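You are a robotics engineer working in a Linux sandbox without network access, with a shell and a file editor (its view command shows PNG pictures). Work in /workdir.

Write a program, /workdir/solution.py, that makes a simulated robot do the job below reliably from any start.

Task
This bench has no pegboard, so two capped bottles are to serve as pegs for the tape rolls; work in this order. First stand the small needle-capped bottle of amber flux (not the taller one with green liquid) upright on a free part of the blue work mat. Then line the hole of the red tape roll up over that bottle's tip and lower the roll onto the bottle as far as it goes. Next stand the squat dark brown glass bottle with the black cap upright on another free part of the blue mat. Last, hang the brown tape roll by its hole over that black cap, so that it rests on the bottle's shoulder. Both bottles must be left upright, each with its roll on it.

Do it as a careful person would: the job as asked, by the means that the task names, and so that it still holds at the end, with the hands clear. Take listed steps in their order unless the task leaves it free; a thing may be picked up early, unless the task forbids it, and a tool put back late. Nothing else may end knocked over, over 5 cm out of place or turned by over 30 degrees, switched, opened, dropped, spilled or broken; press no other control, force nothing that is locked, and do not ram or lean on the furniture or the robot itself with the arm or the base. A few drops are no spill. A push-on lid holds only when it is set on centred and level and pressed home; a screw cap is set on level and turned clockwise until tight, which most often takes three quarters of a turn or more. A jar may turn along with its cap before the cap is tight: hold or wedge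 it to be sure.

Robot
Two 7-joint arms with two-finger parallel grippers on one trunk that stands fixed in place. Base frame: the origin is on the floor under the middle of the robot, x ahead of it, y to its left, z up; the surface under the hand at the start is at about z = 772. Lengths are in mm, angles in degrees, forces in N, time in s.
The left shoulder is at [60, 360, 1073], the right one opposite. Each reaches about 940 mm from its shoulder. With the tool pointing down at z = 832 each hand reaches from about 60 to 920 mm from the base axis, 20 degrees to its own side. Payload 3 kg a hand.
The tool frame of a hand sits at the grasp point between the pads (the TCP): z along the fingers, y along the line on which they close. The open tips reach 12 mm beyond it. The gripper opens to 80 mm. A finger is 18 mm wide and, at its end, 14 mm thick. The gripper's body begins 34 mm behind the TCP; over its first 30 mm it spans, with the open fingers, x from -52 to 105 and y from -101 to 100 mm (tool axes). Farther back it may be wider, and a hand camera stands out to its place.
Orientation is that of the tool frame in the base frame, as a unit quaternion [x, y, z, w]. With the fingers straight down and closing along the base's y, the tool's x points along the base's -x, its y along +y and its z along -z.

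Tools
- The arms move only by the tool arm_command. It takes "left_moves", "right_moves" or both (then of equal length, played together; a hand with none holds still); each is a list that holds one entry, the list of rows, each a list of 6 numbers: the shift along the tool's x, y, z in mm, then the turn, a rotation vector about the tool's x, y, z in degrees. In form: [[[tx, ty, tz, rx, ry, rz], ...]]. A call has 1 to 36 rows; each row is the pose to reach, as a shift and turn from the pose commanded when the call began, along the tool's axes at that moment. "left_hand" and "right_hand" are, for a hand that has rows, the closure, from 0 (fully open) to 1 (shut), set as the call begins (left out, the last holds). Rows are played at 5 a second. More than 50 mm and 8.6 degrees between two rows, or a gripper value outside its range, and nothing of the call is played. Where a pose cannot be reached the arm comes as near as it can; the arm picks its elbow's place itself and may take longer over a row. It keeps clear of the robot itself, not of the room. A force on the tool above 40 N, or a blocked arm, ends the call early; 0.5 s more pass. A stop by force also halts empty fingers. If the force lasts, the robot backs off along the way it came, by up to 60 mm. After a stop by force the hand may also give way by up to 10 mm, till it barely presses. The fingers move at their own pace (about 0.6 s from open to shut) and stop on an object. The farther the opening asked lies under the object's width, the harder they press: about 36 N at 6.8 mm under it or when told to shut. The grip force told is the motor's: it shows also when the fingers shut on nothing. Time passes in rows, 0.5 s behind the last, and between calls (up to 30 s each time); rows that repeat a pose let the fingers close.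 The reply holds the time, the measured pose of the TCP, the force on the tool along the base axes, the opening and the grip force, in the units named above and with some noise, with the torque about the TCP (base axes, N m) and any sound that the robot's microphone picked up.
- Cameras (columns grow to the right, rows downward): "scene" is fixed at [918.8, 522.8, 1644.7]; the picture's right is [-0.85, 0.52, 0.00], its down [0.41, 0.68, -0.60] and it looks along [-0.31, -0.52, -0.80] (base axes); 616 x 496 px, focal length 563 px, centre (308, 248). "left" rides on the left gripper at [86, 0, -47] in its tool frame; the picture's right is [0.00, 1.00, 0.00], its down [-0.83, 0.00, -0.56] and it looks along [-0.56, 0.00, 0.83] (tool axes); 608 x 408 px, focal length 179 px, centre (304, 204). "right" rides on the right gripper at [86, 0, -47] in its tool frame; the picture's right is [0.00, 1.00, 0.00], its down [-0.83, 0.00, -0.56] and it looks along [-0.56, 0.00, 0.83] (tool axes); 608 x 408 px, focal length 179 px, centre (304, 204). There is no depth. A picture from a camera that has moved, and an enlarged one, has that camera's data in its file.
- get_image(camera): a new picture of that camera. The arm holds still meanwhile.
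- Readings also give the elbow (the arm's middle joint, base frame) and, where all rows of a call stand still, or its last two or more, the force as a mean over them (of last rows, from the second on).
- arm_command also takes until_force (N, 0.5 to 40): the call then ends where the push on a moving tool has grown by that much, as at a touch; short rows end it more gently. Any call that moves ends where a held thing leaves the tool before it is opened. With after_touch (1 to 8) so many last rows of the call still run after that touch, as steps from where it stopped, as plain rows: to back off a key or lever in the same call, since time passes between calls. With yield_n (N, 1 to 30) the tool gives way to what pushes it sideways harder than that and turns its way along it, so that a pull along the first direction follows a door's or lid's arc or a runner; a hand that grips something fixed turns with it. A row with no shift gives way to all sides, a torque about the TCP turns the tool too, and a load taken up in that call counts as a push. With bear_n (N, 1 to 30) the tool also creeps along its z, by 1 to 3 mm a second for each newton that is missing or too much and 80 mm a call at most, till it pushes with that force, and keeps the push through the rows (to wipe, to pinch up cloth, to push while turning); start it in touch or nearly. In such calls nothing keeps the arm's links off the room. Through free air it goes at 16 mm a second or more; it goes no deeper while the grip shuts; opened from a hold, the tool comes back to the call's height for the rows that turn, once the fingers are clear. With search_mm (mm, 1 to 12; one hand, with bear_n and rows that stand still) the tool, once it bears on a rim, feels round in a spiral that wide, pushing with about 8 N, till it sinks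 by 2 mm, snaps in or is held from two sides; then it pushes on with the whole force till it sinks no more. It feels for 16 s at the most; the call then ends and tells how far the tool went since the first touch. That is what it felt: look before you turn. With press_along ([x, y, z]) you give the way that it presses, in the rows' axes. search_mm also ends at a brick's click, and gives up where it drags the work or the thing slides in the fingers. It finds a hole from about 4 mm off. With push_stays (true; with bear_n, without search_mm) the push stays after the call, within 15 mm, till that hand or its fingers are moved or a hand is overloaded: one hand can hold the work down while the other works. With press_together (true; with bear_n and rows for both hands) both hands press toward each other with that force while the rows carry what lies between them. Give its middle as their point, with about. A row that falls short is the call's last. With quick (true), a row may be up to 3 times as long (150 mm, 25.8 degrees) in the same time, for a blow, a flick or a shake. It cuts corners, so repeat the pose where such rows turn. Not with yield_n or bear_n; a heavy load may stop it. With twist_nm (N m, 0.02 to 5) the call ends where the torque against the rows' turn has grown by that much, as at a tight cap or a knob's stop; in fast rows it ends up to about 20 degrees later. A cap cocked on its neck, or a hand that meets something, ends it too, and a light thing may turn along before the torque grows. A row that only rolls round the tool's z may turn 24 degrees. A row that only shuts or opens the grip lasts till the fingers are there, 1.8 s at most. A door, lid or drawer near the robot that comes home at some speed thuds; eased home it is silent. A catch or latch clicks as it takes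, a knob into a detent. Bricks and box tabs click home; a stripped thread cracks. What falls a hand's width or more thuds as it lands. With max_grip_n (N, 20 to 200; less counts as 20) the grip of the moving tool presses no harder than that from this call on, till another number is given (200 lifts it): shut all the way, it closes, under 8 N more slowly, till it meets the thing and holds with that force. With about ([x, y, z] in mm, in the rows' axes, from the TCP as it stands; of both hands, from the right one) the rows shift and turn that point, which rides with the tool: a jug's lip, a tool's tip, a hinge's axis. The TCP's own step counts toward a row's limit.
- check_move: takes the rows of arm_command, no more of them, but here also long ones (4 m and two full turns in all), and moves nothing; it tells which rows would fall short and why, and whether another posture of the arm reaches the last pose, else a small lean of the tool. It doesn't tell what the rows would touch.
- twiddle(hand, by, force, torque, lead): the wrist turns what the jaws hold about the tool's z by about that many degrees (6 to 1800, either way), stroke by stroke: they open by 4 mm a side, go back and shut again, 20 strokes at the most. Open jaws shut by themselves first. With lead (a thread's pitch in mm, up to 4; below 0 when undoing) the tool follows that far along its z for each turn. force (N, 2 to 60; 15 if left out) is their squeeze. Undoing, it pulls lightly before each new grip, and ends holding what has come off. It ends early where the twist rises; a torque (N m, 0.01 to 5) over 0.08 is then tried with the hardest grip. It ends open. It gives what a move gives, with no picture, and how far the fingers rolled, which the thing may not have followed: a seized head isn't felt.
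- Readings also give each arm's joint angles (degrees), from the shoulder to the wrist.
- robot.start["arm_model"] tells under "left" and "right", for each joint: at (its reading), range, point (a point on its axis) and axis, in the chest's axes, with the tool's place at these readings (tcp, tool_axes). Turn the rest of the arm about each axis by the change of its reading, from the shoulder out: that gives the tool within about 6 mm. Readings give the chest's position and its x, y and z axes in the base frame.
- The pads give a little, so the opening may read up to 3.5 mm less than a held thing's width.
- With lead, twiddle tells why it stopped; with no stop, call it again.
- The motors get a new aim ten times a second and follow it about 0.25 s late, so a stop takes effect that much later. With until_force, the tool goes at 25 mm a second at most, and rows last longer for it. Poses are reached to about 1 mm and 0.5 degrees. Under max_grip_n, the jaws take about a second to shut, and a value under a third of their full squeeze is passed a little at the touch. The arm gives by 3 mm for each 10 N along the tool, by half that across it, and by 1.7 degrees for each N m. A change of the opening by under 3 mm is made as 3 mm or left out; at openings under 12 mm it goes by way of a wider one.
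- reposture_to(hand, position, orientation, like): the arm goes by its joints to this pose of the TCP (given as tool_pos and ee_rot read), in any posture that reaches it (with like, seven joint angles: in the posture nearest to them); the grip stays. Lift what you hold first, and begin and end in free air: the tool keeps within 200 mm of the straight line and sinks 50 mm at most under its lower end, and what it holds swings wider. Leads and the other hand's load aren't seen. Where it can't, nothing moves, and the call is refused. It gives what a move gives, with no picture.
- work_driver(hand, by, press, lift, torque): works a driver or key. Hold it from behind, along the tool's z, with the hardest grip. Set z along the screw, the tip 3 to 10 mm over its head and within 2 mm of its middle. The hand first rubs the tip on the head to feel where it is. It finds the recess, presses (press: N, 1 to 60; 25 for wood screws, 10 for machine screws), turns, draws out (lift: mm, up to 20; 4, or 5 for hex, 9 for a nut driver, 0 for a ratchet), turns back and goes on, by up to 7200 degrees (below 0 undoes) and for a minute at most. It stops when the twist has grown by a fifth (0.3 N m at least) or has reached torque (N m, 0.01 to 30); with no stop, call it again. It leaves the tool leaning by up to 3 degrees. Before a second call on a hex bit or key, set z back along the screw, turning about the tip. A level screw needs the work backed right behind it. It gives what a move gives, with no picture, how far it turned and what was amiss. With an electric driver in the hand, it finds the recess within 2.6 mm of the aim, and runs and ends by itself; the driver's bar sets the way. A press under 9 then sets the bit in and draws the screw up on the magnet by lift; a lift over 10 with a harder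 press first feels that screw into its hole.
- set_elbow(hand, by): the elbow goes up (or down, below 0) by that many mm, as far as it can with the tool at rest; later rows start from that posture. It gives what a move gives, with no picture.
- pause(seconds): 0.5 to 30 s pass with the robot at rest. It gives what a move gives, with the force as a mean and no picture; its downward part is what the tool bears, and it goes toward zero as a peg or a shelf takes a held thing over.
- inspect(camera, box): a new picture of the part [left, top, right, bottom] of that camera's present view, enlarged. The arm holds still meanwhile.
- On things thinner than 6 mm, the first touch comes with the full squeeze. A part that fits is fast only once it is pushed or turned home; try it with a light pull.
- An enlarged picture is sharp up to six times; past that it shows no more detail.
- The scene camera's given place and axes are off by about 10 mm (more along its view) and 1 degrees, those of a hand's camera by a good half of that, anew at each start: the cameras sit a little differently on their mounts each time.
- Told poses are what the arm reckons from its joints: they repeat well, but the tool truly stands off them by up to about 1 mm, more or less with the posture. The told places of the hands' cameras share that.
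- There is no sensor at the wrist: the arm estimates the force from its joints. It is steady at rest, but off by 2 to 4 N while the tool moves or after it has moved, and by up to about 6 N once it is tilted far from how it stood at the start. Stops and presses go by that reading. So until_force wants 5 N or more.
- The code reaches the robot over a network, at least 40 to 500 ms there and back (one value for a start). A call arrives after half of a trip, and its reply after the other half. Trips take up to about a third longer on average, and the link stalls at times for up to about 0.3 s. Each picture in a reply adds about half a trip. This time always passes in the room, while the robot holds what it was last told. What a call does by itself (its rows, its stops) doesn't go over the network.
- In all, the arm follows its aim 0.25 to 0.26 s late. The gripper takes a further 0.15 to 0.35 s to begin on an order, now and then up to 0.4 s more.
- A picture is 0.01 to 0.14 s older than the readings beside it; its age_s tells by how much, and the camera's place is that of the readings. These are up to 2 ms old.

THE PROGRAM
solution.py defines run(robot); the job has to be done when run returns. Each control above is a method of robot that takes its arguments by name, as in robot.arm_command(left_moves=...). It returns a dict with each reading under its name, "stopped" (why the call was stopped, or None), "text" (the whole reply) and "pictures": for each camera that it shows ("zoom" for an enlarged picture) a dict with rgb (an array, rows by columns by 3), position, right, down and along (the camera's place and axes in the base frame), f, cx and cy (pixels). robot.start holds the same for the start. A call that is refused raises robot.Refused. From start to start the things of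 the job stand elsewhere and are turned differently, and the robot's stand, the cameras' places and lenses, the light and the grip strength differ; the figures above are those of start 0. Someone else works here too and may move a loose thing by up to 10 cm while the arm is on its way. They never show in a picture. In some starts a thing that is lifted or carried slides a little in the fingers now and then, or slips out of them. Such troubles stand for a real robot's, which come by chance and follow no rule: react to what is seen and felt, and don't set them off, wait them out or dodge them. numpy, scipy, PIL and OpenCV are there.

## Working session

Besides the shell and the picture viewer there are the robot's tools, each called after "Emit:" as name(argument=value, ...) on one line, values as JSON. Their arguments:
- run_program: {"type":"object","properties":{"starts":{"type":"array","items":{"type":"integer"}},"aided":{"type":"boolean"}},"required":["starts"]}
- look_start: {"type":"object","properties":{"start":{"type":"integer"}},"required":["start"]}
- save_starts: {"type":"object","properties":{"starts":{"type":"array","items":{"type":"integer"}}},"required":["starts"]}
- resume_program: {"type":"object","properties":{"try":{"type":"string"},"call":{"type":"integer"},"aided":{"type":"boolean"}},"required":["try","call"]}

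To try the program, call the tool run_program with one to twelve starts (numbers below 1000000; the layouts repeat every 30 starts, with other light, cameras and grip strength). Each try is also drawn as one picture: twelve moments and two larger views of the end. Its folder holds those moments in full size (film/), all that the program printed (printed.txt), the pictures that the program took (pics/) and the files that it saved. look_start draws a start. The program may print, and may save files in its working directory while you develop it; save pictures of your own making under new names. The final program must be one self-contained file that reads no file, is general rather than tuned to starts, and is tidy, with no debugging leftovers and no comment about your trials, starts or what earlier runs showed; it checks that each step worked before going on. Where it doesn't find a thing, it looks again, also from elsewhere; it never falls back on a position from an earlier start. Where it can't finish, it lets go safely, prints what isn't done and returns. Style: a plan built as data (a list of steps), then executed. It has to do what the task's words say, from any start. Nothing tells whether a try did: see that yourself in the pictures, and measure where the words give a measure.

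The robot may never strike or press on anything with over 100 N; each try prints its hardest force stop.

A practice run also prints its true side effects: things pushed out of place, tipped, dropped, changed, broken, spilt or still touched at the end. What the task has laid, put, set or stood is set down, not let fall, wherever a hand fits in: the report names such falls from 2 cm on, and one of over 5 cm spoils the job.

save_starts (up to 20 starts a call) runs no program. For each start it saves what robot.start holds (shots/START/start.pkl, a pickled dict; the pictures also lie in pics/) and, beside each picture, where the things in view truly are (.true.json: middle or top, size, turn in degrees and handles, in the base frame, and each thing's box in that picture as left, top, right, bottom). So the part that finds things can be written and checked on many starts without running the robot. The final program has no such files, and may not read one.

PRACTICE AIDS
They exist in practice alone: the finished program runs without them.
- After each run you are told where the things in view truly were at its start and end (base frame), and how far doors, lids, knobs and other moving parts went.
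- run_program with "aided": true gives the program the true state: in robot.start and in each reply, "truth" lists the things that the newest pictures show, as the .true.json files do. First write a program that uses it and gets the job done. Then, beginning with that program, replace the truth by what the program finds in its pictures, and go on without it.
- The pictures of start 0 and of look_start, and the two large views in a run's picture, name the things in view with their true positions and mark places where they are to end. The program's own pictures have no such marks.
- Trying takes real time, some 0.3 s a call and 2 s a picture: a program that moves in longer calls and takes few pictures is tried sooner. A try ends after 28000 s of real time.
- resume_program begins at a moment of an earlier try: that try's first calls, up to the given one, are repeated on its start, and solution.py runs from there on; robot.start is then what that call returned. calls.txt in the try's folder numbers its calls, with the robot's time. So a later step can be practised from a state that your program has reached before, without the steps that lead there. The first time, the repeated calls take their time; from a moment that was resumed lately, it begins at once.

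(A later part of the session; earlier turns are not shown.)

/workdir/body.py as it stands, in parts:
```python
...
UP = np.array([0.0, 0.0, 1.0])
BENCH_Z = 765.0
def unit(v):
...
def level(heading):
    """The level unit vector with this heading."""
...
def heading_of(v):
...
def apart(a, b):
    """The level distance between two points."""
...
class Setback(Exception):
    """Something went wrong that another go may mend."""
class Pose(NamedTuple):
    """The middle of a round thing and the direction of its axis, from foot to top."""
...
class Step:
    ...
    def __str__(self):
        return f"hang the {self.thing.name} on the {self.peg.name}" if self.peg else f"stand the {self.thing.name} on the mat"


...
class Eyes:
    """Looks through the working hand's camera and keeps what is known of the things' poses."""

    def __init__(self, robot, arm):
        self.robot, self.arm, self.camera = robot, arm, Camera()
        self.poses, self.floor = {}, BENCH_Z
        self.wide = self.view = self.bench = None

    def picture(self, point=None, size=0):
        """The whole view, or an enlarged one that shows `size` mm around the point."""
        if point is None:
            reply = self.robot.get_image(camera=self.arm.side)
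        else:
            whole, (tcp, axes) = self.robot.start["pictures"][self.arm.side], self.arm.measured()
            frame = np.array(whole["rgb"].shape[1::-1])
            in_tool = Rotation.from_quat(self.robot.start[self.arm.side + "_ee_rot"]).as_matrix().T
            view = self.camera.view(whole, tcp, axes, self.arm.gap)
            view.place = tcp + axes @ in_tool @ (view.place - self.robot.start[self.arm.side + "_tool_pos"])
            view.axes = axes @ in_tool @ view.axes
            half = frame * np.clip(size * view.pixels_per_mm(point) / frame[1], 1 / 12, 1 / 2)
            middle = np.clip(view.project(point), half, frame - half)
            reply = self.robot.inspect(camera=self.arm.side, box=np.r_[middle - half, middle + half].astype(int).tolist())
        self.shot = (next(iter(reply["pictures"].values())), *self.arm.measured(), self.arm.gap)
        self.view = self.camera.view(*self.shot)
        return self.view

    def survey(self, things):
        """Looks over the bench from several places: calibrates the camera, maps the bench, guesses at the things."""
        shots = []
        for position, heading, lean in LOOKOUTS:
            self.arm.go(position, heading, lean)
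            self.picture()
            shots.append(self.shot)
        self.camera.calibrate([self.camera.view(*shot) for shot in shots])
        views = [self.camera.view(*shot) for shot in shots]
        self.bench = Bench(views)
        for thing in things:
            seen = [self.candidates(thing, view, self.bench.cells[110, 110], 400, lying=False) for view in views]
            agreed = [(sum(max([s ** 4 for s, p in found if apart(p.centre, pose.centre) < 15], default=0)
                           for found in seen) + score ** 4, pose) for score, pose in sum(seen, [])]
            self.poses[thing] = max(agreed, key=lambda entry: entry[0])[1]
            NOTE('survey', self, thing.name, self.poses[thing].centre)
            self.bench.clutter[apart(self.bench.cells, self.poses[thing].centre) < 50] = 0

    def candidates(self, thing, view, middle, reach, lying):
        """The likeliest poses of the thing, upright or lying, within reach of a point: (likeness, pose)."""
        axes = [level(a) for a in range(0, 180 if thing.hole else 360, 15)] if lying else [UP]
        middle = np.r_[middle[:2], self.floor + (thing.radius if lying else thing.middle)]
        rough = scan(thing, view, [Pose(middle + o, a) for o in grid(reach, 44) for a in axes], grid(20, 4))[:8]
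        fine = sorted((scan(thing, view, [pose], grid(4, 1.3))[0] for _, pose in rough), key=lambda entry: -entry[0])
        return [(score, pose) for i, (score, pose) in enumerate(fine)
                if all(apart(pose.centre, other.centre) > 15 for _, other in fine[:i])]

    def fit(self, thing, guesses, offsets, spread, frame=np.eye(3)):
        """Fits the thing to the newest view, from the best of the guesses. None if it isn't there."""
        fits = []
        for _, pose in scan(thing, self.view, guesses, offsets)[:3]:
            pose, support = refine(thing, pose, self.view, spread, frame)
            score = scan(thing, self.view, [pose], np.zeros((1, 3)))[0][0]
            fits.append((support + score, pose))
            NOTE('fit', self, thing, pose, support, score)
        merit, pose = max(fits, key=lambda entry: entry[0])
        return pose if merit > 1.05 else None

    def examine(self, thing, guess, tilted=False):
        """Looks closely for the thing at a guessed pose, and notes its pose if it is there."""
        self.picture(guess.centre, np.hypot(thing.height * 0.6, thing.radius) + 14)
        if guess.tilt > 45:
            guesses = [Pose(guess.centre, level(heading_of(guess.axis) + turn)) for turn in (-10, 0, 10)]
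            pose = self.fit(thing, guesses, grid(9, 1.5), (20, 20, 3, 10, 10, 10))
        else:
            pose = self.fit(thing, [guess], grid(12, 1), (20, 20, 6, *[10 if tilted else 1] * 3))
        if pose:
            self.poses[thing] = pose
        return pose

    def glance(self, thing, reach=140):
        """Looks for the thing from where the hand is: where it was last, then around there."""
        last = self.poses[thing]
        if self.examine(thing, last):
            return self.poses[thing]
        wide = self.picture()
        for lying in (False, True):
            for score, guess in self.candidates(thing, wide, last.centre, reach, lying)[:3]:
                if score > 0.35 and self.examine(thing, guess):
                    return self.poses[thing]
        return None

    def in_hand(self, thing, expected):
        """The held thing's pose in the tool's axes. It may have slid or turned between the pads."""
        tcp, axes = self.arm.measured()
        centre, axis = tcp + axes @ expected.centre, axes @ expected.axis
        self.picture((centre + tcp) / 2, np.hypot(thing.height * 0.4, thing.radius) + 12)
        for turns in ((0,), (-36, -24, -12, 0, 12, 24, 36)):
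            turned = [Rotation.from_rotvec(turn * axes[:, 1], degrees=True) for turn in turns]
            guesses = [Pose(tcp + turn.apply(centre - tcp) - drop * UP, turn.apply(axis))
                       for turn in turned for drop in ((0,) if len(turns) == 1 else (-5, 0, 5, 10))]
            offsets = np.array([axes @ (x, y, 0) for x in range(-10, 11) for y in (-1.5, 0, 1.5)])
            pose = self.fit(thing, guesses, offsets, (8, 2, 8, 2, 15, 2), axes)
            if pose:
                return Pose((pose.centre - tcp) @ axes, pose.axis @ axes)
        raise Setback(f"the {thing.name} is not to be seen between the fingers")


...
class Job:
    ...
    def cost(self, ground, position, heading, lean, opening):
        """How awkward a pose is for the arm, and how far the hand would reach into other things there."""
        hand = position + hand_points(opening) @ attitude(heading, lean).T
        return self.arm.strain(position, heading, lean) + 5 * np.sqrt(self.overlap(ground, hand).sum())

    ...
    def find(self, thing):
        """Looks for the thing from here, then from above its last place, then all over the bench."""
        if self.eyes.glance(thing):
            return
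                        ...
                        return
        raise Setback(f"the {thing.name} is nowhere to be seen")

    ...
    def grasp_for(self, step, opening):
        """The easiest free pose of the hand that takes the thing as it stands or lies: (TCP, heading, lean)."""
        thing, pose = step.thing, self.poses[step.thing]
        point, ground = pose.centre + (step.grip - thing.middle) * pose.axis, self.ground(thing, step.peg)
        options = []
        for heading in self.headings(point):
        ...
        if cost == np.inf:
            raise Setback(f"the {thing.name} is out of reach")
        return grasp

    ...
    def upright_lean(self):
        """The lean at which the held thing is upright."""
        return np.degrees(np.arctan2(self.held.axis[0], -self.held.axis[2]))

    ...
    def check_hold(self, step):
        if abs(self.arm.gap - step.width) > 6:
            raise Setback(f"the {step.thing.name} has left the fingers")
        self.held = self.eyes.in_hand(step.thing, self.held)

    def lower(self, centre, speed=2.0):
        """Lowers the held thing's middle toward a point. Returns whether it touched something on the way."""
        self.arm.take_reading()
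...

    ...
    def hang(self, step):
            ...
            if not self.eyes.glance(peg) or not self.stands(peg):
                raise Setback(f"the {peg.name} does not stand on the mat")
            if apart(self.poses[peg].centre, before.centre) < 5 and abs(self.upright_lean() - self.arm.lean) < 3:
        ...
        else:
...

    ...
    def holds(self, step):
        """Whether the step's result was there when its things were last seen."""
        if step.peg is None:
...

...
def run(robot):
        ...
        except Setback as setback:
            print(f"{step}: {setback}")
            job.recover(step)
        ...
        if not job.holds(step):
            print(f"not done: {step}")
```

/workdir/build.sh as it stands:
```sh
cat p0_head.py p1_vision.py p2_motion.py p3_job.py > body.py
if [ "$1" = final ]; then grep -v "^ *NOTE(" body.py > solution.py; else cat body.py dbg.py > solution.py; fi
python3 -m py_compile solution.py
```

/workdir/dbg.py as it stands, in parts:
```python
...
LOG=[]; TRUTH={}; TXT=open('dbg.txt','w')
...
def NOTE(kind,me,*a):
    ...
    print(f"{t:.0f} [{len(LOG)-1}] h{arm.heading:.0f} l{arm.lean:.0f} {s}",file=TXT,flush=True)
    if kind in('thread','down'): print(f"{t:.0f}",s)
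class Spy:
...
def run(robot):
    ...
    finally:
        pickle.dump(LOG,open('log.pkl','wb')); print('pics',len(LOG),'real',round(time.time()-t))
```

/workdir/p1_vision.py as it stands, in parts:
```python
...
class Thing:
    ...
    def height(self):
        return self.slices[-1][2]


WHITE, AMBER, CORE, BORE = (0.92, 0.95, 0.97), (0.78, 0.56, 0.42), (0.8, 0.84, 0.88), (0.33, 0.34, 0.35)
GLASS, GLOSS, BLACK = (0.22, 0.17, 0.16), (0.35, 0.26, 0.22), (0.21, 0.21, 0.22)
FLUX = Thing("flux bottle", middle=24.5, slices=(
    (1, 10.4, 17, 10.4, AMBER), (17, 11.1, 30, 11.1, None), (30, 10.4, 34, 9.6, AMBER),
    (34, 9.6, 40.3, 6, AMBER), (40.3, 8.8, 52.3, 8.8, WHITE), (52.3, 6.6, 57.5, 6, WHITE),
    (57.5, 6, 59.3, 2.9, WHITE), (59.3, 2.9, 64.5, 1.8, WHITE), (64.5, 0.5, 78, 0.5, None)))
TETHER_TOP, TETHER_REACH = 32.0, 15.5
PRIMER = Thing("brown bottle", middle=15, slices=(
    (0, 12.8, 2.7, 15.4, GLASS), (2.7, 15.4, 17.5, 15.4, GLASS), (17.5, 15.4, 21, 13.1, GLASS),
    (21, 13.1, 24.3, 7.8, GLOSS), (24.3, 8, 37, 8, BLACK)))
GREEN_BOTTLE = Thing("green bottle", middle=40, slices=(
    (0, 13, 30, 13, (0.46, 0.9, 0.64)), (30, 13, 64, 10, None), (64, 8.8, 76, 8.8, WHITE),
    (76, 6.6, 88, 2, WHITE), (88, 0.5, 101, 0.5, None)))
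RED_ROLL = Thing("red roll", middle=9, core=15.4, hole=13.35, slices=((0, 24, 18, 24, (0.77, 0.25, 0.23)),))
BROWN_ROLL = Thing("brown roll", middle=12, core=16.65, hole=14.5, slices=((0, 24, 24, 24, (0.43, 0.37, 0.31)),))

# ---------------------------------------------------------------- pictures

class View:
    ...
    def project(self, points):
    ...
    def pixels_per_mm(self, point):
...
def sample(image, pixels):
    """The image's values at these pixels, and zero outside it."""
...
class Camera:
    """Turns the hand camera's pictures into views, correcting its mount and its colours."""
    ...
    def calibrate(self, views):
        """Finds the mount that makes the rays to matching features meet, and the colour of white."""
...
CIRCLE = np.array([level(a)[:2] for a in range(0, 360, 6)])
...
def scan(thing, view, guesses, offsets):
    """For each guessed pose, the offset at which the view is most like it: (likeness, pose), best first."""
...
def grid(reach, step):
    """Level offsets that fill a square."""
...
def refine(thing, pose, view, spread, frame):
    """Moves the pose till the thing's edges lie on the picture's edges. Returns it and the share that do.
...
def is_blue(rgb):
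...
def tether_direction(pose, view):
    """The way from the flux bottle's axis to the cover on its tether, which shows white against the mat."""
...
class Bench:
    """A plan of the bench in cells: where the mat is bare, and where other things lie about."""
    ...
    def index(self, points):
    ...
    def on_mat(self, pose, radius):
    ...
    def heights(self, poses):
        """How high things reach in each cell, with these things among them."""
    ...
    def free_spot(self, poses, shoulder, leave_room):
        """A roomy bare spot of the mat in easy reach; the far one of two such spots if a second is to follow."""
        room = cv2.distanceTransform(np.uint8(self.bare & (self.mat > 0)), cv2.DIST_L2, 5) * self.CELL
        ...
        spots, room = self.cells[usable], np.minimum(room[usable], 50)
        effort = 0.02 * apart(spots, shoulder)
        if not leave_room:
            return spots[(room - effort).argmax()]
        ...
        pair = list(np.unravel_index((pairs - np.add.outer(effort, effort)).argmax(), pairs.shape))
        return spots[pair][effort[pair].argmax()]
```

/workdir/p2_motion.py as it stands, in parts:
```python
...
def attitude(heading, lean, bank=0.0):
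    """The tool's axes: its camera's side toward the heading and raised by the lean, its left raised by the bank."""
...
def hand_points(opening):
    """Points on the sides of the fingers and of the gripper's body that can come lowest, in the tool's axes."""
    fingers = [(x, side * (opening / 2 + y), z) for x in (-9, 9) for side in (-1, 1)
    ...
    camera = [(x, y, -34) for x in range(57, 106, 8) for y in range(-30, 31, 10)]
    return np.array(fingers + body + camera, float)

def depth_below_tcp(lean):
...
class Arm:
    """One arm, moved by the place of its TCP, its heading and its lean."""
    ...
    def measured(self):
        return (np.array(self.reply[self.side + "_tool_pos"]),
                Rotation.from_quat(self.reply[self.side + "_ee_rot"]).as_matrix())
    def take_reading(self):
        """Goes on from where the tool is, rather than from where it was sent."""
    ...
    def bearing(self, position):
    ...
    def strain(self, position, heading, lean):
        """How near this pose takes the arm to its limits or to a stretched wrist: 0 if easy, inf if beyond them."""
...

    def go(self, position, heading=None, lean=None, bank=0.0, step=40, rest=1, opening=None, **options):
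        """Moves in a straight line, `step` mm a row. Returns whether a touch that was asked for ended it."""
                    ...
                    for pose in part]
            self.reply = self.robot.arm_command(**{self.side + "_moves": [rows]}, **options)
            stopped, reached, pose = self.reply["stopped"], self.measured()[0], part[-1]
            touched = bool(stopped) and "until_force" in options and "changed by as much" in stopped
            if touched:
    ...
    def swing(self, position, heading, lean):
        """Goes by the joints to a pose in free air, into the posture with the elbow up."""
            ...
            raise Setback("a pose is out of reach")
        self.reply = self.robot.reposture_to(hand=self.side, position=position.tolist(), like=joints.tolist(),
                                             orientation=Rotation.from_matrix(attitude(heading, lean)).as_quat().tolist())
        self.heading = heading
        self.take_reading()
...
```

View /workdir/v/a.png

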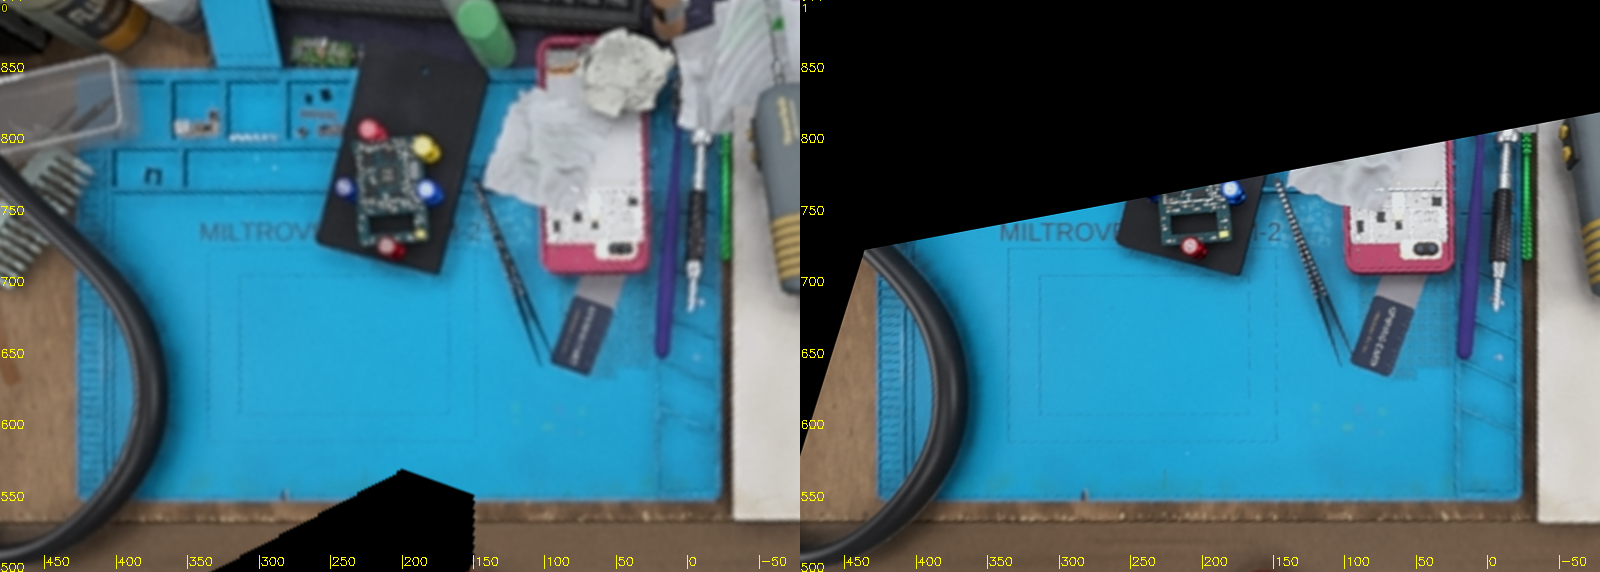

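```bash
cd /workdir && cp p3_job.py p3_old.py && python3 - <<'E'
import re
s=open('p1_vision.py').read()
s=s.replace('''        return self.slices[-1][2]

''','''        return self.slices[-1][2]

    @property
    def safe_tilt(self):
        """The tilt from which it surely falls back onto its foot."""
        return 0.65 * np.degrees(np.arctan2(self.slices[0][1], self.middle))

    def below_middle(self, tilt):
        """How far its lowest point lies under its middle."""
        return self.middle * abs(np.cos(np.radians(tilt))) + self.radius * abs(np.sin(np.radians(tilt)))

''',1)
s=s.replace('''        """A roomy bare spot of the mat in easy reach; the far one of two such spots if a second is to follow."""''',
'''        """A roomy bare spot in easy reach, toward the mat's flat middle; the far one of two if a second is to follow."""''')
s=s.replace('''        effort = 0.02 * apart(spots, shoulder)
''','''        reach = apart(spots, shoulder)
        effort = 0.02 * reach + 0.08 * apart(spots, self.cells[self.mat > 0].mean(0))
''')
s=s.replace("return spots[pair][effort[pair].argmax()]","return spots[pair][reach[pair].argmax()]")
open('p1_vision.py','w').write(s)

s=open('p2_motion.py').read()
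s=s.replace('''    """Points on the sides of the fingers and of the gripper's body that can come lowest, in the tool's axes."""''',
'''    """Points on those sides of the fingers, the gripper and the wrist that can come lowest, in the tool's axes."""''')
s=s.replace('''    return np.array(fingers + body + camera, float)''','''    wrist = [(*(55 * way), z) for way in CIRCLE[::4] for z in range(-80, -240, -20)]
    return np.array(fingers + body + camera + wrist, float)''')
s=s.replace('''            self.reply = self.robot.arm_command(**{self.side + "_moves": [rows]}, **options)
''','''            self.order(self.robot.arm_command, **{self.side + "_moves": [rows]}, **options)
''')
s=s.replace('''        self.reply = self.robot.reposture_to(hand=self.side, position=position.tolist(), like=joints.tolist(),
                                             orientation=Rotation.from_matrix(attitude(heading, lean)).as_quat().tolist())
''','''        self.order(self.robot.reposture_to, hand=self.side, position=position.tolist(), like=joints.tolist(),
                   orientation=Rotation.from_matrix(attitude(heading, lean)).as_quat().tolist())
''')
s=s.replace('''    def go(self, position,''','''    def order(self, control, **arguments):
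        try:
            self.reply = control(**arguments)
        except self.robot.Refused as refusal:
            raise Setback(f"a move was refused: {refusal}") from refusal

    def go(self, position,''')
open('p2_motion.py','w').write(s)
E
cat > p3_job.py <<'E'
# ---------------------------------------------------------------- the plan

@dataclass(frozen=True)
class Step:
    """Stand a bottle on the mat, or hang a roll on a peg so that its underside is `rest` above the peg's foot.

    The thing is gripped `grip` above its foot, where it is `width` wide, with a force of `squeeze`.
    The fingers lean by `lean`, which keeps the gripper's body off the bottles' tips.
    """
    thing: Thing
    grip: float
    width: float
    squeeze: float
    lean: float
    peg: Thing = None
    rest: float = 0.0

    def __str__(self):
        if self.peg:
            return f"hang the {self.thing.name} on the {self.peg.name}"
        return f"stand the {self.thing.name} on the mat"


PLAN = [
    Step(FLUX, grip=47, width=17.6, squeeze=20, lean=45),
    Step(RED_ROLL, grip=17, width=48, squeeze=35, lean=35, peg=FLUX, rest=0),
    Step(PRIMER, grip=17, width=31, squeeze=30, lean=15),
    Step(BROWN_ROLL, grip=19, width=48, squeeze=35, lean=20, peg=PRIMER, rest=20),
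]
PARKED = (400, 520, 1150)
LOOKOUTS = [((480, -60, 1050), -70, 25), ((560, 0, 1020), -20, 35), ((600, 120, 1000), 30, 45),
            ((560, 60, 950), 10, 15), ((450, 80, 1000), -30, 35)]
TRAVEL_Z = BENCH_Z + 180
TOUCH_FORCE = 5
GOES_PER_STEP, GOES_FOR_A_GOOD_SEAT = 7, 4


# ---------------------------------------------------------------- finding things

class Eyes:
    """Looks through the working hand's camera and keeps what is known of the things' poses."""

    def __init__(self, robot, arm):
        self.robot, self.arm, self.camera = robot, arm, Camera()
        self.poses, self.floor = {}, BENCH_Z
        self.shot = self.view = self.bench = None

    def picture(self, point=None, size=0):
        """The whole view, or an enlarged one that shows `size` mm around the point."""
        if point is None:
            reply = self.robot.get_image(camera=self.arm.side)
        else:
            whole, (tcp, axes) = self.robot.start["pictures"][self.arm.side], self.arm.measured()
            frame = np.array(whole["rgb"].shape[1::-1])
            in_tool = Rotation.from_quat(self.robot.start[self.arm.side + "_ee_rot"]).as_matrix().T
            view = self.camera.view(whole, tcp, axes, self.arm.gap)
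            view.place = tcp + axes @ in_tool @ (view.place - self.robot.start[self.arm.side + "_tool_pos"])
            view.axes = axes @ in_tool @ view.axes
            half = frame * np.clip(size * view.pixels_per_mm(point) / frame[1], 1 / 12, 1 / 2)
            middle = np.clip(view.project(point), half, frame - half)
            box = np.r_[middle - half, middle + half].astype(int).tolist()
            reply = self.robot.inspect(camera=self.arm.side, box=box)
        self.shot = (next(iter(reply["pictures"].values())), *self.arm.measured(), self.arm.gap)
        self.view = self.camera.view(*self.shot)
        return self.view

    def survey(self, things):
        """Looks over the bench from several places: calibrates the camera, maps the bench, guesses at the things."""
        shots = []
        for position, heading, lean in LOOKOUTS:
            self.arm.go(position, heading, lean)
            self.picture()
            shots.append(self.shot)
        self.camera.calibrate([self.camera.view(*shot) for shot in shots])
        views = [self.camera.view(*shot) for shot in shots]
        self.bench = Bench(views)
        for thing in things:
            seen = [self.candidates(thing, view, self.bench.cells.mean((0, 1)), 400, lying=False) for view in views]
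            agreed = [(sum(max([s ** 4 for s, p in found if apart(p.centre, pose.centre) < 15], default=0)
                           for found in seen) + score ** 4, pose) for score, pose in sum(seen, [])]
            self.poses[thing] = max(agreed, key=lambda entry: entry[0])[1]
            NOTE('survey', self, thing.name, self.poses[thing].centre)
            self.bench.clutter[apart(self.bench.cells, self.poses[thing].centre) < 50] = 0

    def candidates(self, thing, view, middle, reach, lying):
        """The likeliest poses of the thing, upright or lying, within reach of a point: (likeness, pose)."""
        axes = [level(a) for a in range(0, 180 if thing.hole else 360, 15)] if lying else [UP]
        middle = np.r_[middle[:2], self.floor + thing.below_middle(90 * lying)]
        rough = scan(thing, view, [Pose(middle + o, a) for o in grid(reach, 44) for a in axes], grid(20, 4))[:8]
        fine = sorted((scan(thing, view, [pose], grid(4, 1.3))[0] for _, pose in rough), key=lambda entry: -entry[0])
        return [(score, pose) for i, (score, pose) in enumerate(fine)
                if all(apart(pose.centre, other.centre) > 15 for _, other in fine[:i])]

    def fit(self, thing, guesses, offsets, spread, frame=np.eye(3)):
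        """Fits the thing to the newest view, from the best of the guesses. None if it isn't there."""
        fits = []
        for _, pose in scan(thing, self.view, guesses, offsets)[:3]:
            pose, support = refine(thing, pose, self.view, spread, frame)
            score = scan(thing, self.view, [pose], np.zeros((1, 3)))[0][0]
            fits.append((support + score / 2, pose))
            NOTE('fit', self, thing, pose, support, score)
        merit, pose = max(fits, key=lambda entry: entry[0])
        return pose if merit > 0.75 else None

    def examine(self, thing, guess, settled=True):
        """Looks closely for the thing at a guessed pose, and notes its pose if it is there."""
        self.picture(guess.centre, np.hypot(thing.height * 0.6, thing.radius) + 14)
        if guess.tilt > 45:
            guesses = [Pose(guess.centre, level(heading_of(guess.axis) + turn)) for turn in (-10, 0, 10)]
            pose = self.fit(thing, guesses, grid(9, 1.5), (20, 20, 3, 10, 10, 10))
        else:
            pose = self.fit(thing, [guess], grid(12, 1), (20, 20, 6, *[1 if settled else 10] * 3))
        if pose:
            self.poses[thing] = pose
        return pose

    def glance(self, thing, reach=140, settled=True):
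        """Looks for the thing from where the hand is: where it was last, then around there."""
        last = self.poses[thing]
        if self.examine(thing, last, settled):
            return True
        wide = self.picture()
        for lying in (False, True):
            for score, guess in self.candidates(thing, wide, last.centre, reach, lying)[:3]:
                if score > 0.35 and self.examine(thing, guess, settled=False):
                    return True
        return False

    def in_hand(self, thing, expected):
        """The held thing's pose in the tool's axes. It may have slid or turned between the pads."""
        tcp, axes = self.arm.measured()
        centre, axis = tcp + axes @ expected.centre, axes @ expected.axis
        self.picture((centre + tcp) / 2, np.hypot(thing.height * 0.4, thing.radius) + 12)
        offsets = np.array([axes @ (x, y, 0) for x in range(-10, 11) for y in (-1.5, 0, 1.5)])
        for turns, drops in (([0], [0]), (range(-36, 37, 12), range(-5, 11, 5))):
            guesses = [Pose(tcp + turn.apply(centre - tcp) - drop * UP, turn.apply(axis))
                       for turn in Rotation.from_rotvec(np.outer(turns, axes[:, 1]), degrees=True) for drop in drops]
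            pose = self.fit(thing, guesses, offsets, (8, 2, 8, 2, 15, 2), axes)
            if pose:
                return Pose((pose.centre - tcp) @ axes, pose.axis @ axes)
        raise Setback(f"the {thing.name} is not to be seen between the fingers")


# ---------------------------------------------------------------- doing the steps

class Job:
    """Does the steps with the right hand. `held` is the pose of what it holds, in the tool's axes."""

    def __init__(self, robot):
        self.arm = Arm(robot, "right")
        self.eyes = Eyes(robot, self.arm)
        self.poses, self.held = self.eyes.poses, None
        self.goes = dict.fromkeys(PLAN, 0)

    # ---- getting about

    def ground(self, *ignored):
        return self.eyes.bench.heights({t: p for t, p in self.poses.items() if t not in ignored})

    def overlap(self, ground, points):
        return np.maximum(ground[self.eyes.bench.index(points)] - points[..., 2], 0)

    def cost(self, ground, position, heading, lean, opening):
        """How awkward a pose is for the arm, and how far the hand would reach into other things there."""
        hand = position + hand_points(opening) @ attitude(heading, lean).T
        return (self.arm.strain(position, heading, lean) + 5 * np.sqrt(self.overlap(ground, hand).sum())
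                + 0.03 * abs(self.arm.bearing(position) - 50 - heading))

    def headings(self, position):
        return self.arm.bearing(position) - np.arange(-15, 301, 15)

    def rise(self):
        """Goes up to the height at which the hand travels; an empty hand first draws back along its fingers."""
        if self.arm.position[2] < TRAVEL_Z - 60 and not self.held:
            self.arm.go(self.arm.position - 45 * self.arm.axes[:, 2], step=15, rest=0)
        if self.arm.position[2] < TRAVEL_Z - 20:
            back = 30 * level(self.arm.heading) * (self.arm.lean > 30 and not self.held)
            self.arm.go(np.r_[(self.arm.position - back)[:2], TRAVEL_Z], step=25)

    def find(self, thing, settled=True):
        """Looks for the thing from here, then from above its last place, then all over the bench."""
        if self.eyes.glance(thing, settled=settled):
            return
        last = self.poses[thing].centre
        around = [(np.r_[(last - 110 * level(heading))[:2], TRAVEL_Z], heading, 30)
                  for heading in self.arm.bearing(last) - [60, 0, 120]]
        for reach, lookouts in ((140, around), (400, LOOKOUTS)):
            for position, heading, lean in lookouts:
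                if self.arm.strain(np.array(position), heading, lean) < np.inf:
                    self.rise()
                    self.arm.swing(np.array(position), heading, lean)
                    if self.eyes.glance(thing, reach, settled=False):
                        return
        raise Setback(f"the {thing.name} is nowhere to be seen")

    # ---- taking hold

    def grasp_for(self, step, opening):
        """The easiest free pose of the hand that takes the thing as it stands or lies: (TCP, heading, lean).

        A lying thing is taken with its top toward the camera, so that raising the camera rights it.
        """
        thing, pose = step.thing, self.poses[step.thing]
        point, ground = pose.centre + (step.grip - thing.middle) * pose.axis, self.ground(thing, step.peg)
        floor, headings = pose.centre[2] - thing.below_middle(pose.tilt), self.headings(point)
        if pose.tilt > 45:
            along = headings[0] + 20 - (headings[0] + 20 - heading_of(pose.axis)) % 360
            choices = [(along + turn, lean, 25 + lean + abs(turn))
                       for turn in (-20, -10, 0, 10, 20) for lean in (-25, -20, -10, 0, 15, 30)]
        else:
            choices = [(heading, step.lean + more, 3 * more) for heading in headings for more in (0, 10, 20)]
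        options = []
        for heading, lean, drawback in choices:
            position = point - 3 * level(heading) * (thing is FLUX)
            position[2] = max(position[2], floor + depth_below_tcp(lean) + 2)
            options.append((self.cost(ground, position, heading, lean, opening) + drawback, position, heading, lean))
        cost, *grasp = min(options, key=lambda option: option[0])
        NOTE('grasp', self, cost, *grasp)
        if cost == np.inf:
            raise Setback(f"the {thing.name} is out of reach")
        return grasp

    def close_in(self, step):
        """Brings the open fingers around the thing in stages. False if it is not where it was."""
        thing, planned, opening = step.thing, self.poses[step.thing], min(2 * step.width + 7, 80)
        position, heading, lean = self.grasp_for(step, opening)
        along = attitude(heading, lean)[:, 2]
        self.rise()
        self.arm.swing(position - along * min(150 / -along[2], 180), heading, lean)
        self.find(thing)
        if apart(self.poses[thing].centre, planned.centre) > 15 or self.poses[thing].axis @ planned.axis < 0.95:
            return False
        for standoff, options in ((60, {"opening": opening}), (0, {"step": 15, "until_force": 2 * TOUCH_FORCE})):
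            before = self.poses[thing]
            goal = position + before.centre - planned.centre - standoff * along
            if self.arm.go(goal, heading, lean, **options):
                self.arm.go(self.arm.position - 2 * along)
            if (np.linalg.norm(self.arm.position - goal) > 7 or not self.eyes.examine(thing, before)
                    or apart(self.poses[thing].centre, before.centre) > 3.5):
                return False
        return True

    def pick(self, step):
        if not any(self.close_in(step) for _ in range(6)):
            raise Setback(f"the fingers did not get around the {step.thing.name}")
        (tcp, axes), pose = self.arm.measured(), self.poses[step.thing]
        self.arm.go(self.arm.position, rest=6, opening=0, max_grip_n=step.squeeze)
        if abs(self.arm.gap - step.width) > 6:
            raise Setback(f"the fingers missed the {step.thing.name}")
        self.held = Pose((pose.centre - tcp) @ axes * [1, 0, 1], unit(pose.axis @ axes * [1, 0, 1]))

    # ---- carrying

    def upright_lean(self):
        """The lean at which the held thing is upright."""
        return np.degrees(np.arctan2(self.held.axis[0], -self.held.axis[2]))

    def tcp_for(self, centre, heading, lean):
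        return centre - attitude(heading, lean) @ self.held.centre

    def held_centre(self):
        tcp, axes = self.arm.measured()
        return tcp + axes @ self.held.centre

    def check_hold(self, step):
        if self.arm.gap < 5:
            raise Setback(f"the {step.thing.name} has left the fingers")
        self.held = self.eyes.in_hand(step.thing, self.held)

    def carry(self, step, seat, clearance, tilts=(0,)):
        """Carries the thing to just short of the seat and above it, where the camera sees both.

        Returns the least of the tilts at which the hand can put it there.
        """
        thing, ground, options = step.thing, self.ground(step.thing, step.peg), []
        for tilt in tilts:
            lean = self.upright_lean() - tilt
            for heading in self.headings(seat):
                final = self.tcp_for(seat + thing.below_middle(tilt) * UP, heading, lean)
                short = final + clearance * UP - 45 * level(heading)
                if final[2] - depth_below_tcp(lean) > self.eyes.floor - 1:
                    cost = self.cost(ground, final, heading, lean, step.width + 24) + abs(tilt)
                    cost += self.arm.strain(short, heading, lean) / 2 + 0.02 * abs(heading - self.arm.heading)
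                    options.append((cost, tilt, np.r_[short, heading, lean]))
        cost, tilt, end = min(options, key=lambda option: option[0], default=(np.inf, None, None))
        NOTE('carry', self, seat, cost, tilt, end)
        if cost == np.inf:
            raise Setback(f"the hand cannot bring the {thing.name} there as it is held")

        ring = (thing.radius + 4) * CIRCLE[::5] @ np.array([[0, 1, 0], np.cross([0, 1, 0], self.held.axis)])
        load = [self.held.centre + (height - thing.middle) * self.held.axis + ring for height in (0, thing.height)]
        load, ground = np.concatenate(load + [hand_points(step.width)]), self.ground(thing) + 8
        start = np.r_[self.arm.position, self.arm.heading, self.arm.lean]
        for height in np.arange(min(start[2], TRAVEL_Z), TRAVEL_Z + 40, 5):
            path = np.linspace(np.r_[start[:2], height, start[3:]], np.r_[end[:2], max(height, end[2]), end[3:]], 40)
            if height > self.eyes.floor + step.grip + 25 and not any(
                    self.overlap(ground, pose[:3] + load @ attitude(*pose[3:]).T).any() for pose in path):
                break
        self.arm.go(path[0, :3], step=15, rest=0)
        self.arm.go(path[-1, :3], *end[3:], step=25)
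        self.check_hold(step)
        return tilt

    def move_over(self, step, point, tilt=0):
        """Moves the held thing, at the height that it has, over the point."""
        lean = self.upright_lean() - tilt
        over = np.r_[point[:2], self.held_centre()[2]]
        self.arm.go(self.tcp_for(over, self.arm.heading, lean), lean=lean, step=15)

    def lower(self, centre, step, force=TOUCH_FORCE):
        """Lowers the held thing's middle toward a point. Returns whether it touched something on the way."""
        self.arm.take_reading()
        return self.arm.go(self.tcp_for(centre, self.arm.heading, self.arm.lean), step=step, rest=0, until_force=force)

    def let_go(self, step):
        self.arm.go(self.arm.position, rest=4, opening=min(step.width + 24, 80))
        self.held = None
        self.arm.go(self.arm.position - 70 * self.arm.axes[:, 2], step=12)

    # ---- the two kinds of step

    def set_down(self, step):
        """Stands the held thing on a free part of the mat. If the hand can't right it, lays it there for a new grip."""
        thing, bench = step.thing, self.eyes.bench
        others = {t: p for t, p in self.poses.items() if t is not thing}
        second_to_follow = any(s.peg is None and not self.goes[s] for s in PLAN)
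        tilts = [tilt for tilt in range(-45, 46, 5) if abs(tilt) <= thing.safe_tilt] + [90]
        for _ in range(4):
            spot = np.r_[bench.free_spot(others, self.arm.pivots[0], second_to_follow)[:2], self.eyes.floor]
            tilt = self.carry(step, spot, 25, tilts)
            view, near = self.eyes.picture(spot, 40), apart(bench.cells, spot) < 22
            bench.bare[near] = is_blue(sample(view.rgb, view.project(bench.cells[near])))
            NOTE('bare', self, bench.bare[near].mean())
            if bench.bare[near].mean() > 0.85:
                break
        else:
            raise Setback("each part of the mat that seemed free is taken")
        goal = spot + thing.below_middle(tilt) * UP
        self.move_over(step, goal, tilt)
        self.check_hold(step)
        self.move_over(step, goal, tilt)
        if not (self.lower(goal + 10 * UP, 5) or self.lower(goal - 14 * UP, 1.5)):
            raise Setback(f"the {thing.name} did not come down on the mat")
        centre = self.held_centre()
        if tilt == 0 and abs(centre[2] - goal[2]) < 8:
            self.eyes.floor = centre[2] - thing.middle
        NOTE('floor', self, self.eyes.floor)
        if tilt < 90:
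            self.poses[thing] = Pose(spot + thing.middle * (UP - np.sin(np.radians(tilt)) * level(self.arm.heading)), UP)
        else:
            self.poses[thing] = Pose(centre, level(self.arm.heading))
        self.let_go(step)

    def sight_peg(self, step):
        """Carries the roll to its peg, following the peg if it is moved. Returns the middle of the peg's foot."""
        peg = step.peg
        for _ in range(5):
            before = self.poses[peg]
            self.carry(step, np.r_[before.centre[:2], self.eyes.floor + step.rest], peg.height - step.rest + 12)
            if not self.eyes.glance(peg) or not self.stands(peg):
                raise Setback(f"the {peg.name} does not stand on the mat")
            if self.upright_lean() < step.lean - 8 and peg is FLUX:
                raise Setback(f"the {step.thing.name} has turned in the fingers")
            if apart(self.poses[peg].centre, before.centre) < 3 and abs(self.upright_lean() - self.arm.lean) < 3:
                return np.r_[self.poses[peg].centre[:2], self.eyes.floor]
        raise Setback(f"the {peg.name} does not stay in its place")

    def hang(self, step):
        roll = step.thing
        for attempts_left in (2, 1, 0):
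            foot = self.sight_peg(step)
            way = tether_direction(self.poses[FLUX], self.eyes.view) if step.peg is FLUX else None
            self.move_over(step, foot)
            self.check_hold(step)
            self.move_over(step, foot)
            seat = foot + (step.rest + roll.middle) * UP
            if step.peg is FLUX:
                entered = self.thread(foot, way)
            else:
                entered = not self.lower(seat + 7 * UP, 4) and self.lower(seat - 6 * UP, 1)
            NOTE('down', self, way, entered, self.held_centre() - seat)
            if entered or not attempts_left:
                break
        self.poses[roll] = Pose(self.held_centre(), UP)
        self.poses[step.peg] = Pose(np.r_[self.held_centre()[:2], self.eyes.floor + step.peg.middle], UP)
        self.let_go(step)

    def thread(self, foot, way):
        """Takes the red roll down the flux bottle, whose tethered cover, on the side `way`, only just fits the hole.

        The roll's far side is dipped behind the bottle's body and drawn against it, which makes room for the cover.
        Returns whether the roll got past the cover.
        """
        heading, lean = self.arm.heading, self.upright_lean()
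        far_lip = self.held.centre - RED_ROLL.middle * self.held.axis - RED_ROLL.hole * way @ attitude(heading, lean)

        def move(draw, height, dip, **options):
            tilted = lean + dip * way @ level(heading), dip * way @ level(heading + 90)
            lip = foot + (draw - RED_ROLL.hole) * way + height * UP
            return self.arm.go(lip - attitude(heading, *tilted) @ far_lip, heading, *tilted, **options)

        def lip_height():
            return (self.arm.position + self.arm.axes @ far_lip - foot)[2]

        if move(0.7, 48, 0, step=5, rest=0, until_force=TOUCH_FORCE):
            return False
        move(0.7, 36, DIP, step=3, rest=0)
        self.arm.take_reading()
        move(0.7, 22, DIP, step=1, rest=0, until_force=TOUCH_FORCE)
        height = lip_height() + 1.2
        NOTE('thread', self, height - 1.2)
        move(0.7, height, DIP, step=1, rest=0)
        move(5, height, DIP, step=1, rest=0)
        move(5.5, height, 0, step=2, rest=0)
        move(6, -6, 0, step=2, rest=0, until_force=8)
        return lip_height() < TETHER_TOP - 8

    # ---- checking

    def stands(self, bottle):
        pose = self.poses[bottle]
        return (pose.tilt < 6 and self.eyes.bench.on_mat(pose, bottle.radius)
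                and abs(pose.centre[2] - bottle.middle - self.eyes.floor) < 8)

    def underside(self, roll):
        return self.poses[roll].centre[2] - roll.middle - self.eyes.floor

    def hangs(self, step):
        """Whether the roll is around its peg, and no lower than where the peg should stop it."""
        roll = self.poses[step.thing]
        return (apart(roll.centre, self.poses[step.peg].centre) < 10 and roll.tilt < 30
                and step.rest - 8 < self.underside(step.thing) < step.peg.height - 10)

    def holds(self, step):
        """Whether the step's result was there when its things were last seen."""
        if step.peg is None:
            return self.goes[step] and self.stands(step.thing)
        seated = self.underside(step.thing) < step.rest + 5 and self.poses[step.thing].tilt < 9
        return self.stands(step.peg) and self.hangs(step) and (seated or self.goes[step] >= GOES_FOR_A_GOOD_SEAT)

    def look_over(self, step):
        """Looks at the step's things. A roll that hangs on the squat bottle hides it, and shows that it stands."""
        thing = step.thing
        if not (step.peg and self.eyes.examine(thing, self.poses[thing], settled=False)):
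            self.find(thing, settled=False)
        if step.peg and not (step.rest and self.hangs(step)):
            self.find(step.peg, settled=False)

    def open_steps(self):
        return [step for step in PLAN if not self.holds(step)]

    # ---- one go at a step

    def free_hand(self, step):
        """After a setback: sets down what the hand still holds, and opens it."""
        self.arm.go(self.arm.position, rest=6)
        if self.held and self.arm.gap > 5:
            try:
                self.rise()
                self.arm.swing(np.array(LOOKOUTS[3][0]), *LOOKOUTS[3][1:])
                return self.set_down(step)
            except Setback:
                self.arm.go(self.arm.position, rest=6)
        if self.held:
            below = np.r_[self.held_centre()[:2], self.eyes.floor + step.thing.middle]
            self.poses[step.thing] = Pose(below, UP)
            if self.arm.gap > 5:
                self.lower(below - 20 * UP, 5)
        self.let_go(step)

    def attempt(self, step):
        self.goes[step] += 1
        NOTE('step', self, step)
        try:
            self.pick(step)
            if step.peg:
                self.hang(step)
            else:
                self.set_down(step)
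        except Setback as setback:
            print(f"{step}: {setback}")
            self.free_hand(step)
        self.look_over(step)
        if not self.open_steps():
            for earlier in PLAN:
                if earlier.peg and earlier is not step:
                    self.look_over(earlier)


def run(robot):
    job = Job(robot)
    Arm(robot, "left").go(PARKED)
    job.eyes.survey([step.thing for step in PLAN] + [GREEN_BOTTLE])
    while (steps := job.open_steps()) and job.goes[steps[0]] < GOES_PER_STEP:
        try:
            job.attempt(steps[0])
        except Setback as setback:
            print(f"{steps[0]}: {setback}")
    job.rise()
    for step in steps:
        print(f"not done: {step}")
E
sed -i 's/^TOUCH_FORCE = 5$/TOUCH_FORCE, DIP = 5, 11/' p3_job.py
python3 - <<'E'
s=open('/workdir/dbg.py').read()
s=s.replace("""    if kind in('thread','down'): print(f"{t:.0f}",s)""","""    if kind in('thread','down'): print(f"{t:.0f}",s)""")
s=s.replace("""print('pics',len(LOG),'real',round(time.time()-t))""","""print('pics',len(LOG),'real',round(time.time()-t),[(k[:7],v['centre'],v['tilt']) for k,v in TRUTH.items()])""")
open('/workdir/dbg.py','w').write(s)
E
sh build.sh
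```

```text
(no output)
```

Emit:
run_program(starts=[1,2], aided=true)

```text
start 1: the program ran to its end; ended at 266 s after 148 calls; force stops 0; side effects: none; picture: runs/014_start1/film.png
truly, at the start (base frame, mm): flux bottle middle [882.0, 10.0, 786.0], turned -115.0 degrees; silicone work mat middle [700.0, 200.0, 763.0], turned -90.0 degrees; double sided tape roll middle [476.0, 156.0, 769.0], turned -12.0 degrees; primer bottle middle [410.0, -100.0, 775.0], turned -90.0 degrees; heat tape roll middle [306.0, 78.0, 772.0], turned -28.0 degrees; left mouse button middle [682.0, -189.0, 797.0], slid to -0.0 (shut 0.0, open 1.0); computer mouse middle [655.0, -177.0, 792.0], turned 4.0 degrees; right mouse button middle [680.0, -163.0, 797.0], slid to -0.0 (shut 0.0, open 1.0); mouse pad middle [748.0, -204.0, 774.0], turned -89.0 degrees; bottle cap middle [410.0, -100.0, 790.0], turned -90.0 degrees; magnet pin middle [722.0, 197.0, 776.0], turned -86.0 degrees; magnet pin middle [761.0, 225.0, 776.0], turned -86.0 degrees; glue remover middle [754.0, -74.0, 788.0], turned 9.0 degrees; phone back cover middle [803.0, -177.0, 781.0], turned -94.0 degrees; hot air hose middle [653.0, 459.0, 787.0]; phone mainboard middle [761.0, 198.0, 776.0], turned -86.0 degrees
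truly, at the end (base frame, mm): flux bottle middle [663.0, 213.0, 787.0], turned -168.0 degrees; silicone work mat middle [700.0, 200.0, 763.0], turned -90.0 degrees; double sided tape roll middle [665.0, 214.0, 772.0], turned 14.0 degrees; primer bottle middle [597.0, 95.0, 778.0], turned -41.0 degrees; heat tape roll middle [597.0, 95.0, 794.0], turned -18.0 degrees; needle cap middle [659.0, 213.0, 814.0], turned -168.0 degrees; bottle cap middle [597.0, 95.0, 793.0], turned -41.0 degrees; magnet pin middle [722.0, 197.0, 776.0], turned -86.0 degrees; magnet pin middle [761.0, 225.0, 776.0], turned -86.0 degrees; tweezer leg middle [713.0, 124.0, 767.0], turned to -0.0 degrees (shut 0.0, open 5.0); tweezers middle [709.0, 117.0, 767.0], turned -159.0 degrees; phone mainboard middle [761.0, 198.0, 776.0], turned -86.0 degrees; magnet pin middle [759.0, 171.0, 776.0], turned -86.0 degrees; hot air hose middle [653.0, 459.0, 787.0]; opening card middle [680.0, 66.0, 764.0], turned -20.0 degrees; board holder plate middle [787.0, 193.0, 769.0], turned -105.0 degrees
truly, parts that move: left mouse button slides from 0 (shut) to 1 (open) mm: -0 at the start, -0 to -0 on the way, -0 at the end; right mouse button slides from 0 (shut) to 1 (open) mm: -0 at the start, -0 to -0 on the way, -0 at the end; tweezer leg turns from 0 (shut) to 5 (open) degrees: -0 at the start, -0 to -0 on the way, -0 at the end; scroll wheel turns from 0 (shut) to 360 (open) degrees: 0 at the start, 0 to 0 on the way, 0 at the end; remover rod turns from 0 (shut) to 360 (open) degrees: 0 at the start, 0 to 0 on the way, 0 at the end; pgdn key slides from 0 (shut) to 2 (open) mm: -0 at the start, -0 to -0 on the way, -0 at the end; pgup key slides from 0 (shut) to 2 (open) mm: -0 at the start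, -0 to -0 on the way, -0 at the end; right key slides from 0 (shut) to 2 (open) mm: -0 at the start, -0 to -0 on the way, -0 at the end
stand the flux bottle on the mat: the flux bottle is not to be seen between the fingers
127 thread 28.634344108953997
133 down [-0.9 -0.4  0. ] False [-5.4 -2.  31.6]
152 thread 29.291352398265417
158 down [-0.9 -0.4  0. ] False [-5.6 -1.5 32.4]
173 thread 28.97380156912334
180 down [-0.9 -0.4  0. ] False [-4.9 -1.6 31.5]
243 down None True [-0.   0.1 -0. ]
pics 50 real 496 [('flux bo', [663.0, 213.0, 787.0], 0), ('red rol', [665.0, 214.0, 772.0], 0), ('brown b', [597.0, 95.0, 778.0], 0), ('brown r', [597.0, 95.0, 794.0], 0)]

start 2: the program ran to its end; ended at 797 s after 413 calls; force stops 0; side effects: flux bottle tipped; picture: runs/014_start2/film.png
truly, at the start (base frame, mm): flux bottle middle [882.0, -90.0, 786.0], turned -115.0 degrees; silicone work mat middle [700.0, 100.0, 763.0], turned -90.0 degrees; double sided tape roll middle [310.0, -26.0, 769.0], turned 101.0 degrees; primer bottle middle [410.0, -200.0, 775.0], turned -90.0 degrees; heat tape roll middle [498.0, -93.0, 772.0], turned 58.0 degrees; magnet pin middle [722.0, 97.0, 776.0], turned -86.0 degrees; magnet pin middle [761.0, 125.0, 776.0], turned -86.0 degrees; phone mainboard middle [761.0, 98.0, 776.0], turned -86.0 degrees; magnet pin middle [759.0, 71.0, 776.0], turned -86.0 degrees; tweezer leg middle [713.0, 24.0, 767.0], turned to -0.0 degrees (shut 0.0, open 5.0); tweezers middle [709.0, 17.0, 767.0], turned -159.0 degrees; magnet pin middle [788.0, 73.0, 776.0], turned -86.0 degrees; magnet pin middle [799.0, 109.0, 776.0], turned -86.0 degrees; board holder plate middle [787.0, 93.0, 769.0], turned -105.0 degrees; needle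 cap middle [864.0, 27.0, 837.0], turned -90.0 degrees; antenna board middle [809.0, 148.0, 764.0], turned -86.0 degrees
truly, at the end (base frame, mm): flux bottle middle [635.0, 73.0, 773.0], turned 63.0 degrees; silicone work mat middle [700.0, 100.0, 763.0], turned -90.0 degrees; double sided tape roll middle [694.0, 173.0, 772.0], turned 162.0 degrees; primer bottle middle [410.0, -200.0, 775.0], turned -90.0 degrees; heat tape roll middle [498.0, -93.0, 772.0], turned 58.0 degrees; needle cap middle [660.0, 64.0, 775.0], turned 63.0 degrees; magnet pin middle [722.0, 98.0, 776.0], turned -86.0 degrees; tweezer leg middle [713.0, 24.0, 767.0], turned to -0.0 degrees (shut 0.0, open 5.0); tweezers middle [709.0, 17.0, 767.0], turned -159.0 degrees; magnet pin middle [759.0, 71.0, 776.0], turned -86.0 degrees; opening card middle [680.0, -34.0, 764.0], turned -20.0 degrees; phone mainboard middle [762.0, 98.0, 776.0], turned -86.0 degrees; magnet pin middle [762.0, 125.0, 776.0], turned -86.0 degrees; magnet pin middle [788.0, 73.0, 776.0], turned -86.0 degrees; board holder plate middle [787.0, 93.0, 769.0], turned -105.0 degrees; magnet pin middle [800.0, 109.0, 776.0], turned -86.0 degrees
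truly, parts that move: tweezer leg turns from 0 (shut) to 5 (open) degrees: -0 at the start, -0 to -0 on the way, -0 at the end; scroll wheel turns from 0 (shut) to 360 (open) degrees: 0 at the start, 0 to 0 on the way, 0 at the end; left mouse button slides from 0 (shut) to 1 (open) mm: -0 at the start, -0 to -0 on the way, -0 at the end; right mouse button slides from 0 (shut) to 1 (open) mm: -0 at the start, -0 to -0 on the way, -0 at the end; remover rod turns from 0 (shut) to 360 (open) degrees: 0 at the start, 0 to 0 on the way, 0 at the end; pgdn key slides from 0 (shut) to 2 (open) mm: -0 at the start, -0 to -0 on the way, -0 at the end; pgup key slides from 0 (shut) to 2 (open) mm: -0 at the start, -0 to -0 on the way, -0 at the end; right key slides from 0 (shut) to 2 (open) mm: -0 at the start, -0 to -0 on the way, -0 at the end
stand the flux bottle on the mat: the flux bottle is not to be seen between the fingers
124 thread 24.59588407921774
131 down [-0.7 -0.7  0. ] False [-3.8 -2.2 24.4]
hang the red roll on the flux bottle: the flux bottle does not stand on the mat
216 thread 27.45309591381215
223 down [-0.7 -0.7  0. ] False [-3.6 -3.3 26.9]
hang the red roll on the flux bottle: the flux bottle does not stand on the mat
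stand the flux bottle on the mat: the flux bottle is not to be seen between the fingers
346 thread 29.87186246833369
352 down [-0.9 -0.4  0. ] False [-4.3 -2.  32.5]
366 thread 29.586651454754588
373 down [-0.9 -0.4  0. ] False [-5.4 -1.4 32.7]
387 thread 29.529470345705363
393 down [-0.9 -0.4  0. ] False [-4.3 -1.2 32.3]
425 thread 29.859627943489613
432 down [-0.9 -0.4  0. ] False [-4.5 -1.3 30. ]
hang the red roll on the flux bottle: the flux bottle does not stand on the mat
stand the flux bottle on the mat: the flux bottle is not to be seen between the fingers
stand the flux bottle on the mat: the flux bottle is not to be seen between the fingers
stand the flux bottle on the mat: the flux bottle is not to be seen between the fingers
stand the flux bottle on the mat: the flux bottle is not to be seen between the fingers
stand the flux bottle on the mat: the flux bottle is not to be seen between the fingers
not done: stand the flux bottle on the mat
not done: hang the red roll on the flux bottle
not done: stand the brown bottle on the mat
not done: hang the brown roll on the brown bottle
pics 138 real 1669 [('flux bo', [635.0, 73.0, 773.0], 91), ('red rol', [694.0, 173.0, 772.0], 0), ('brown b', [410.0, -200.0, 775.0], 0), ('brown r', [498.0, -93.0, 772.0], 0)]
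```

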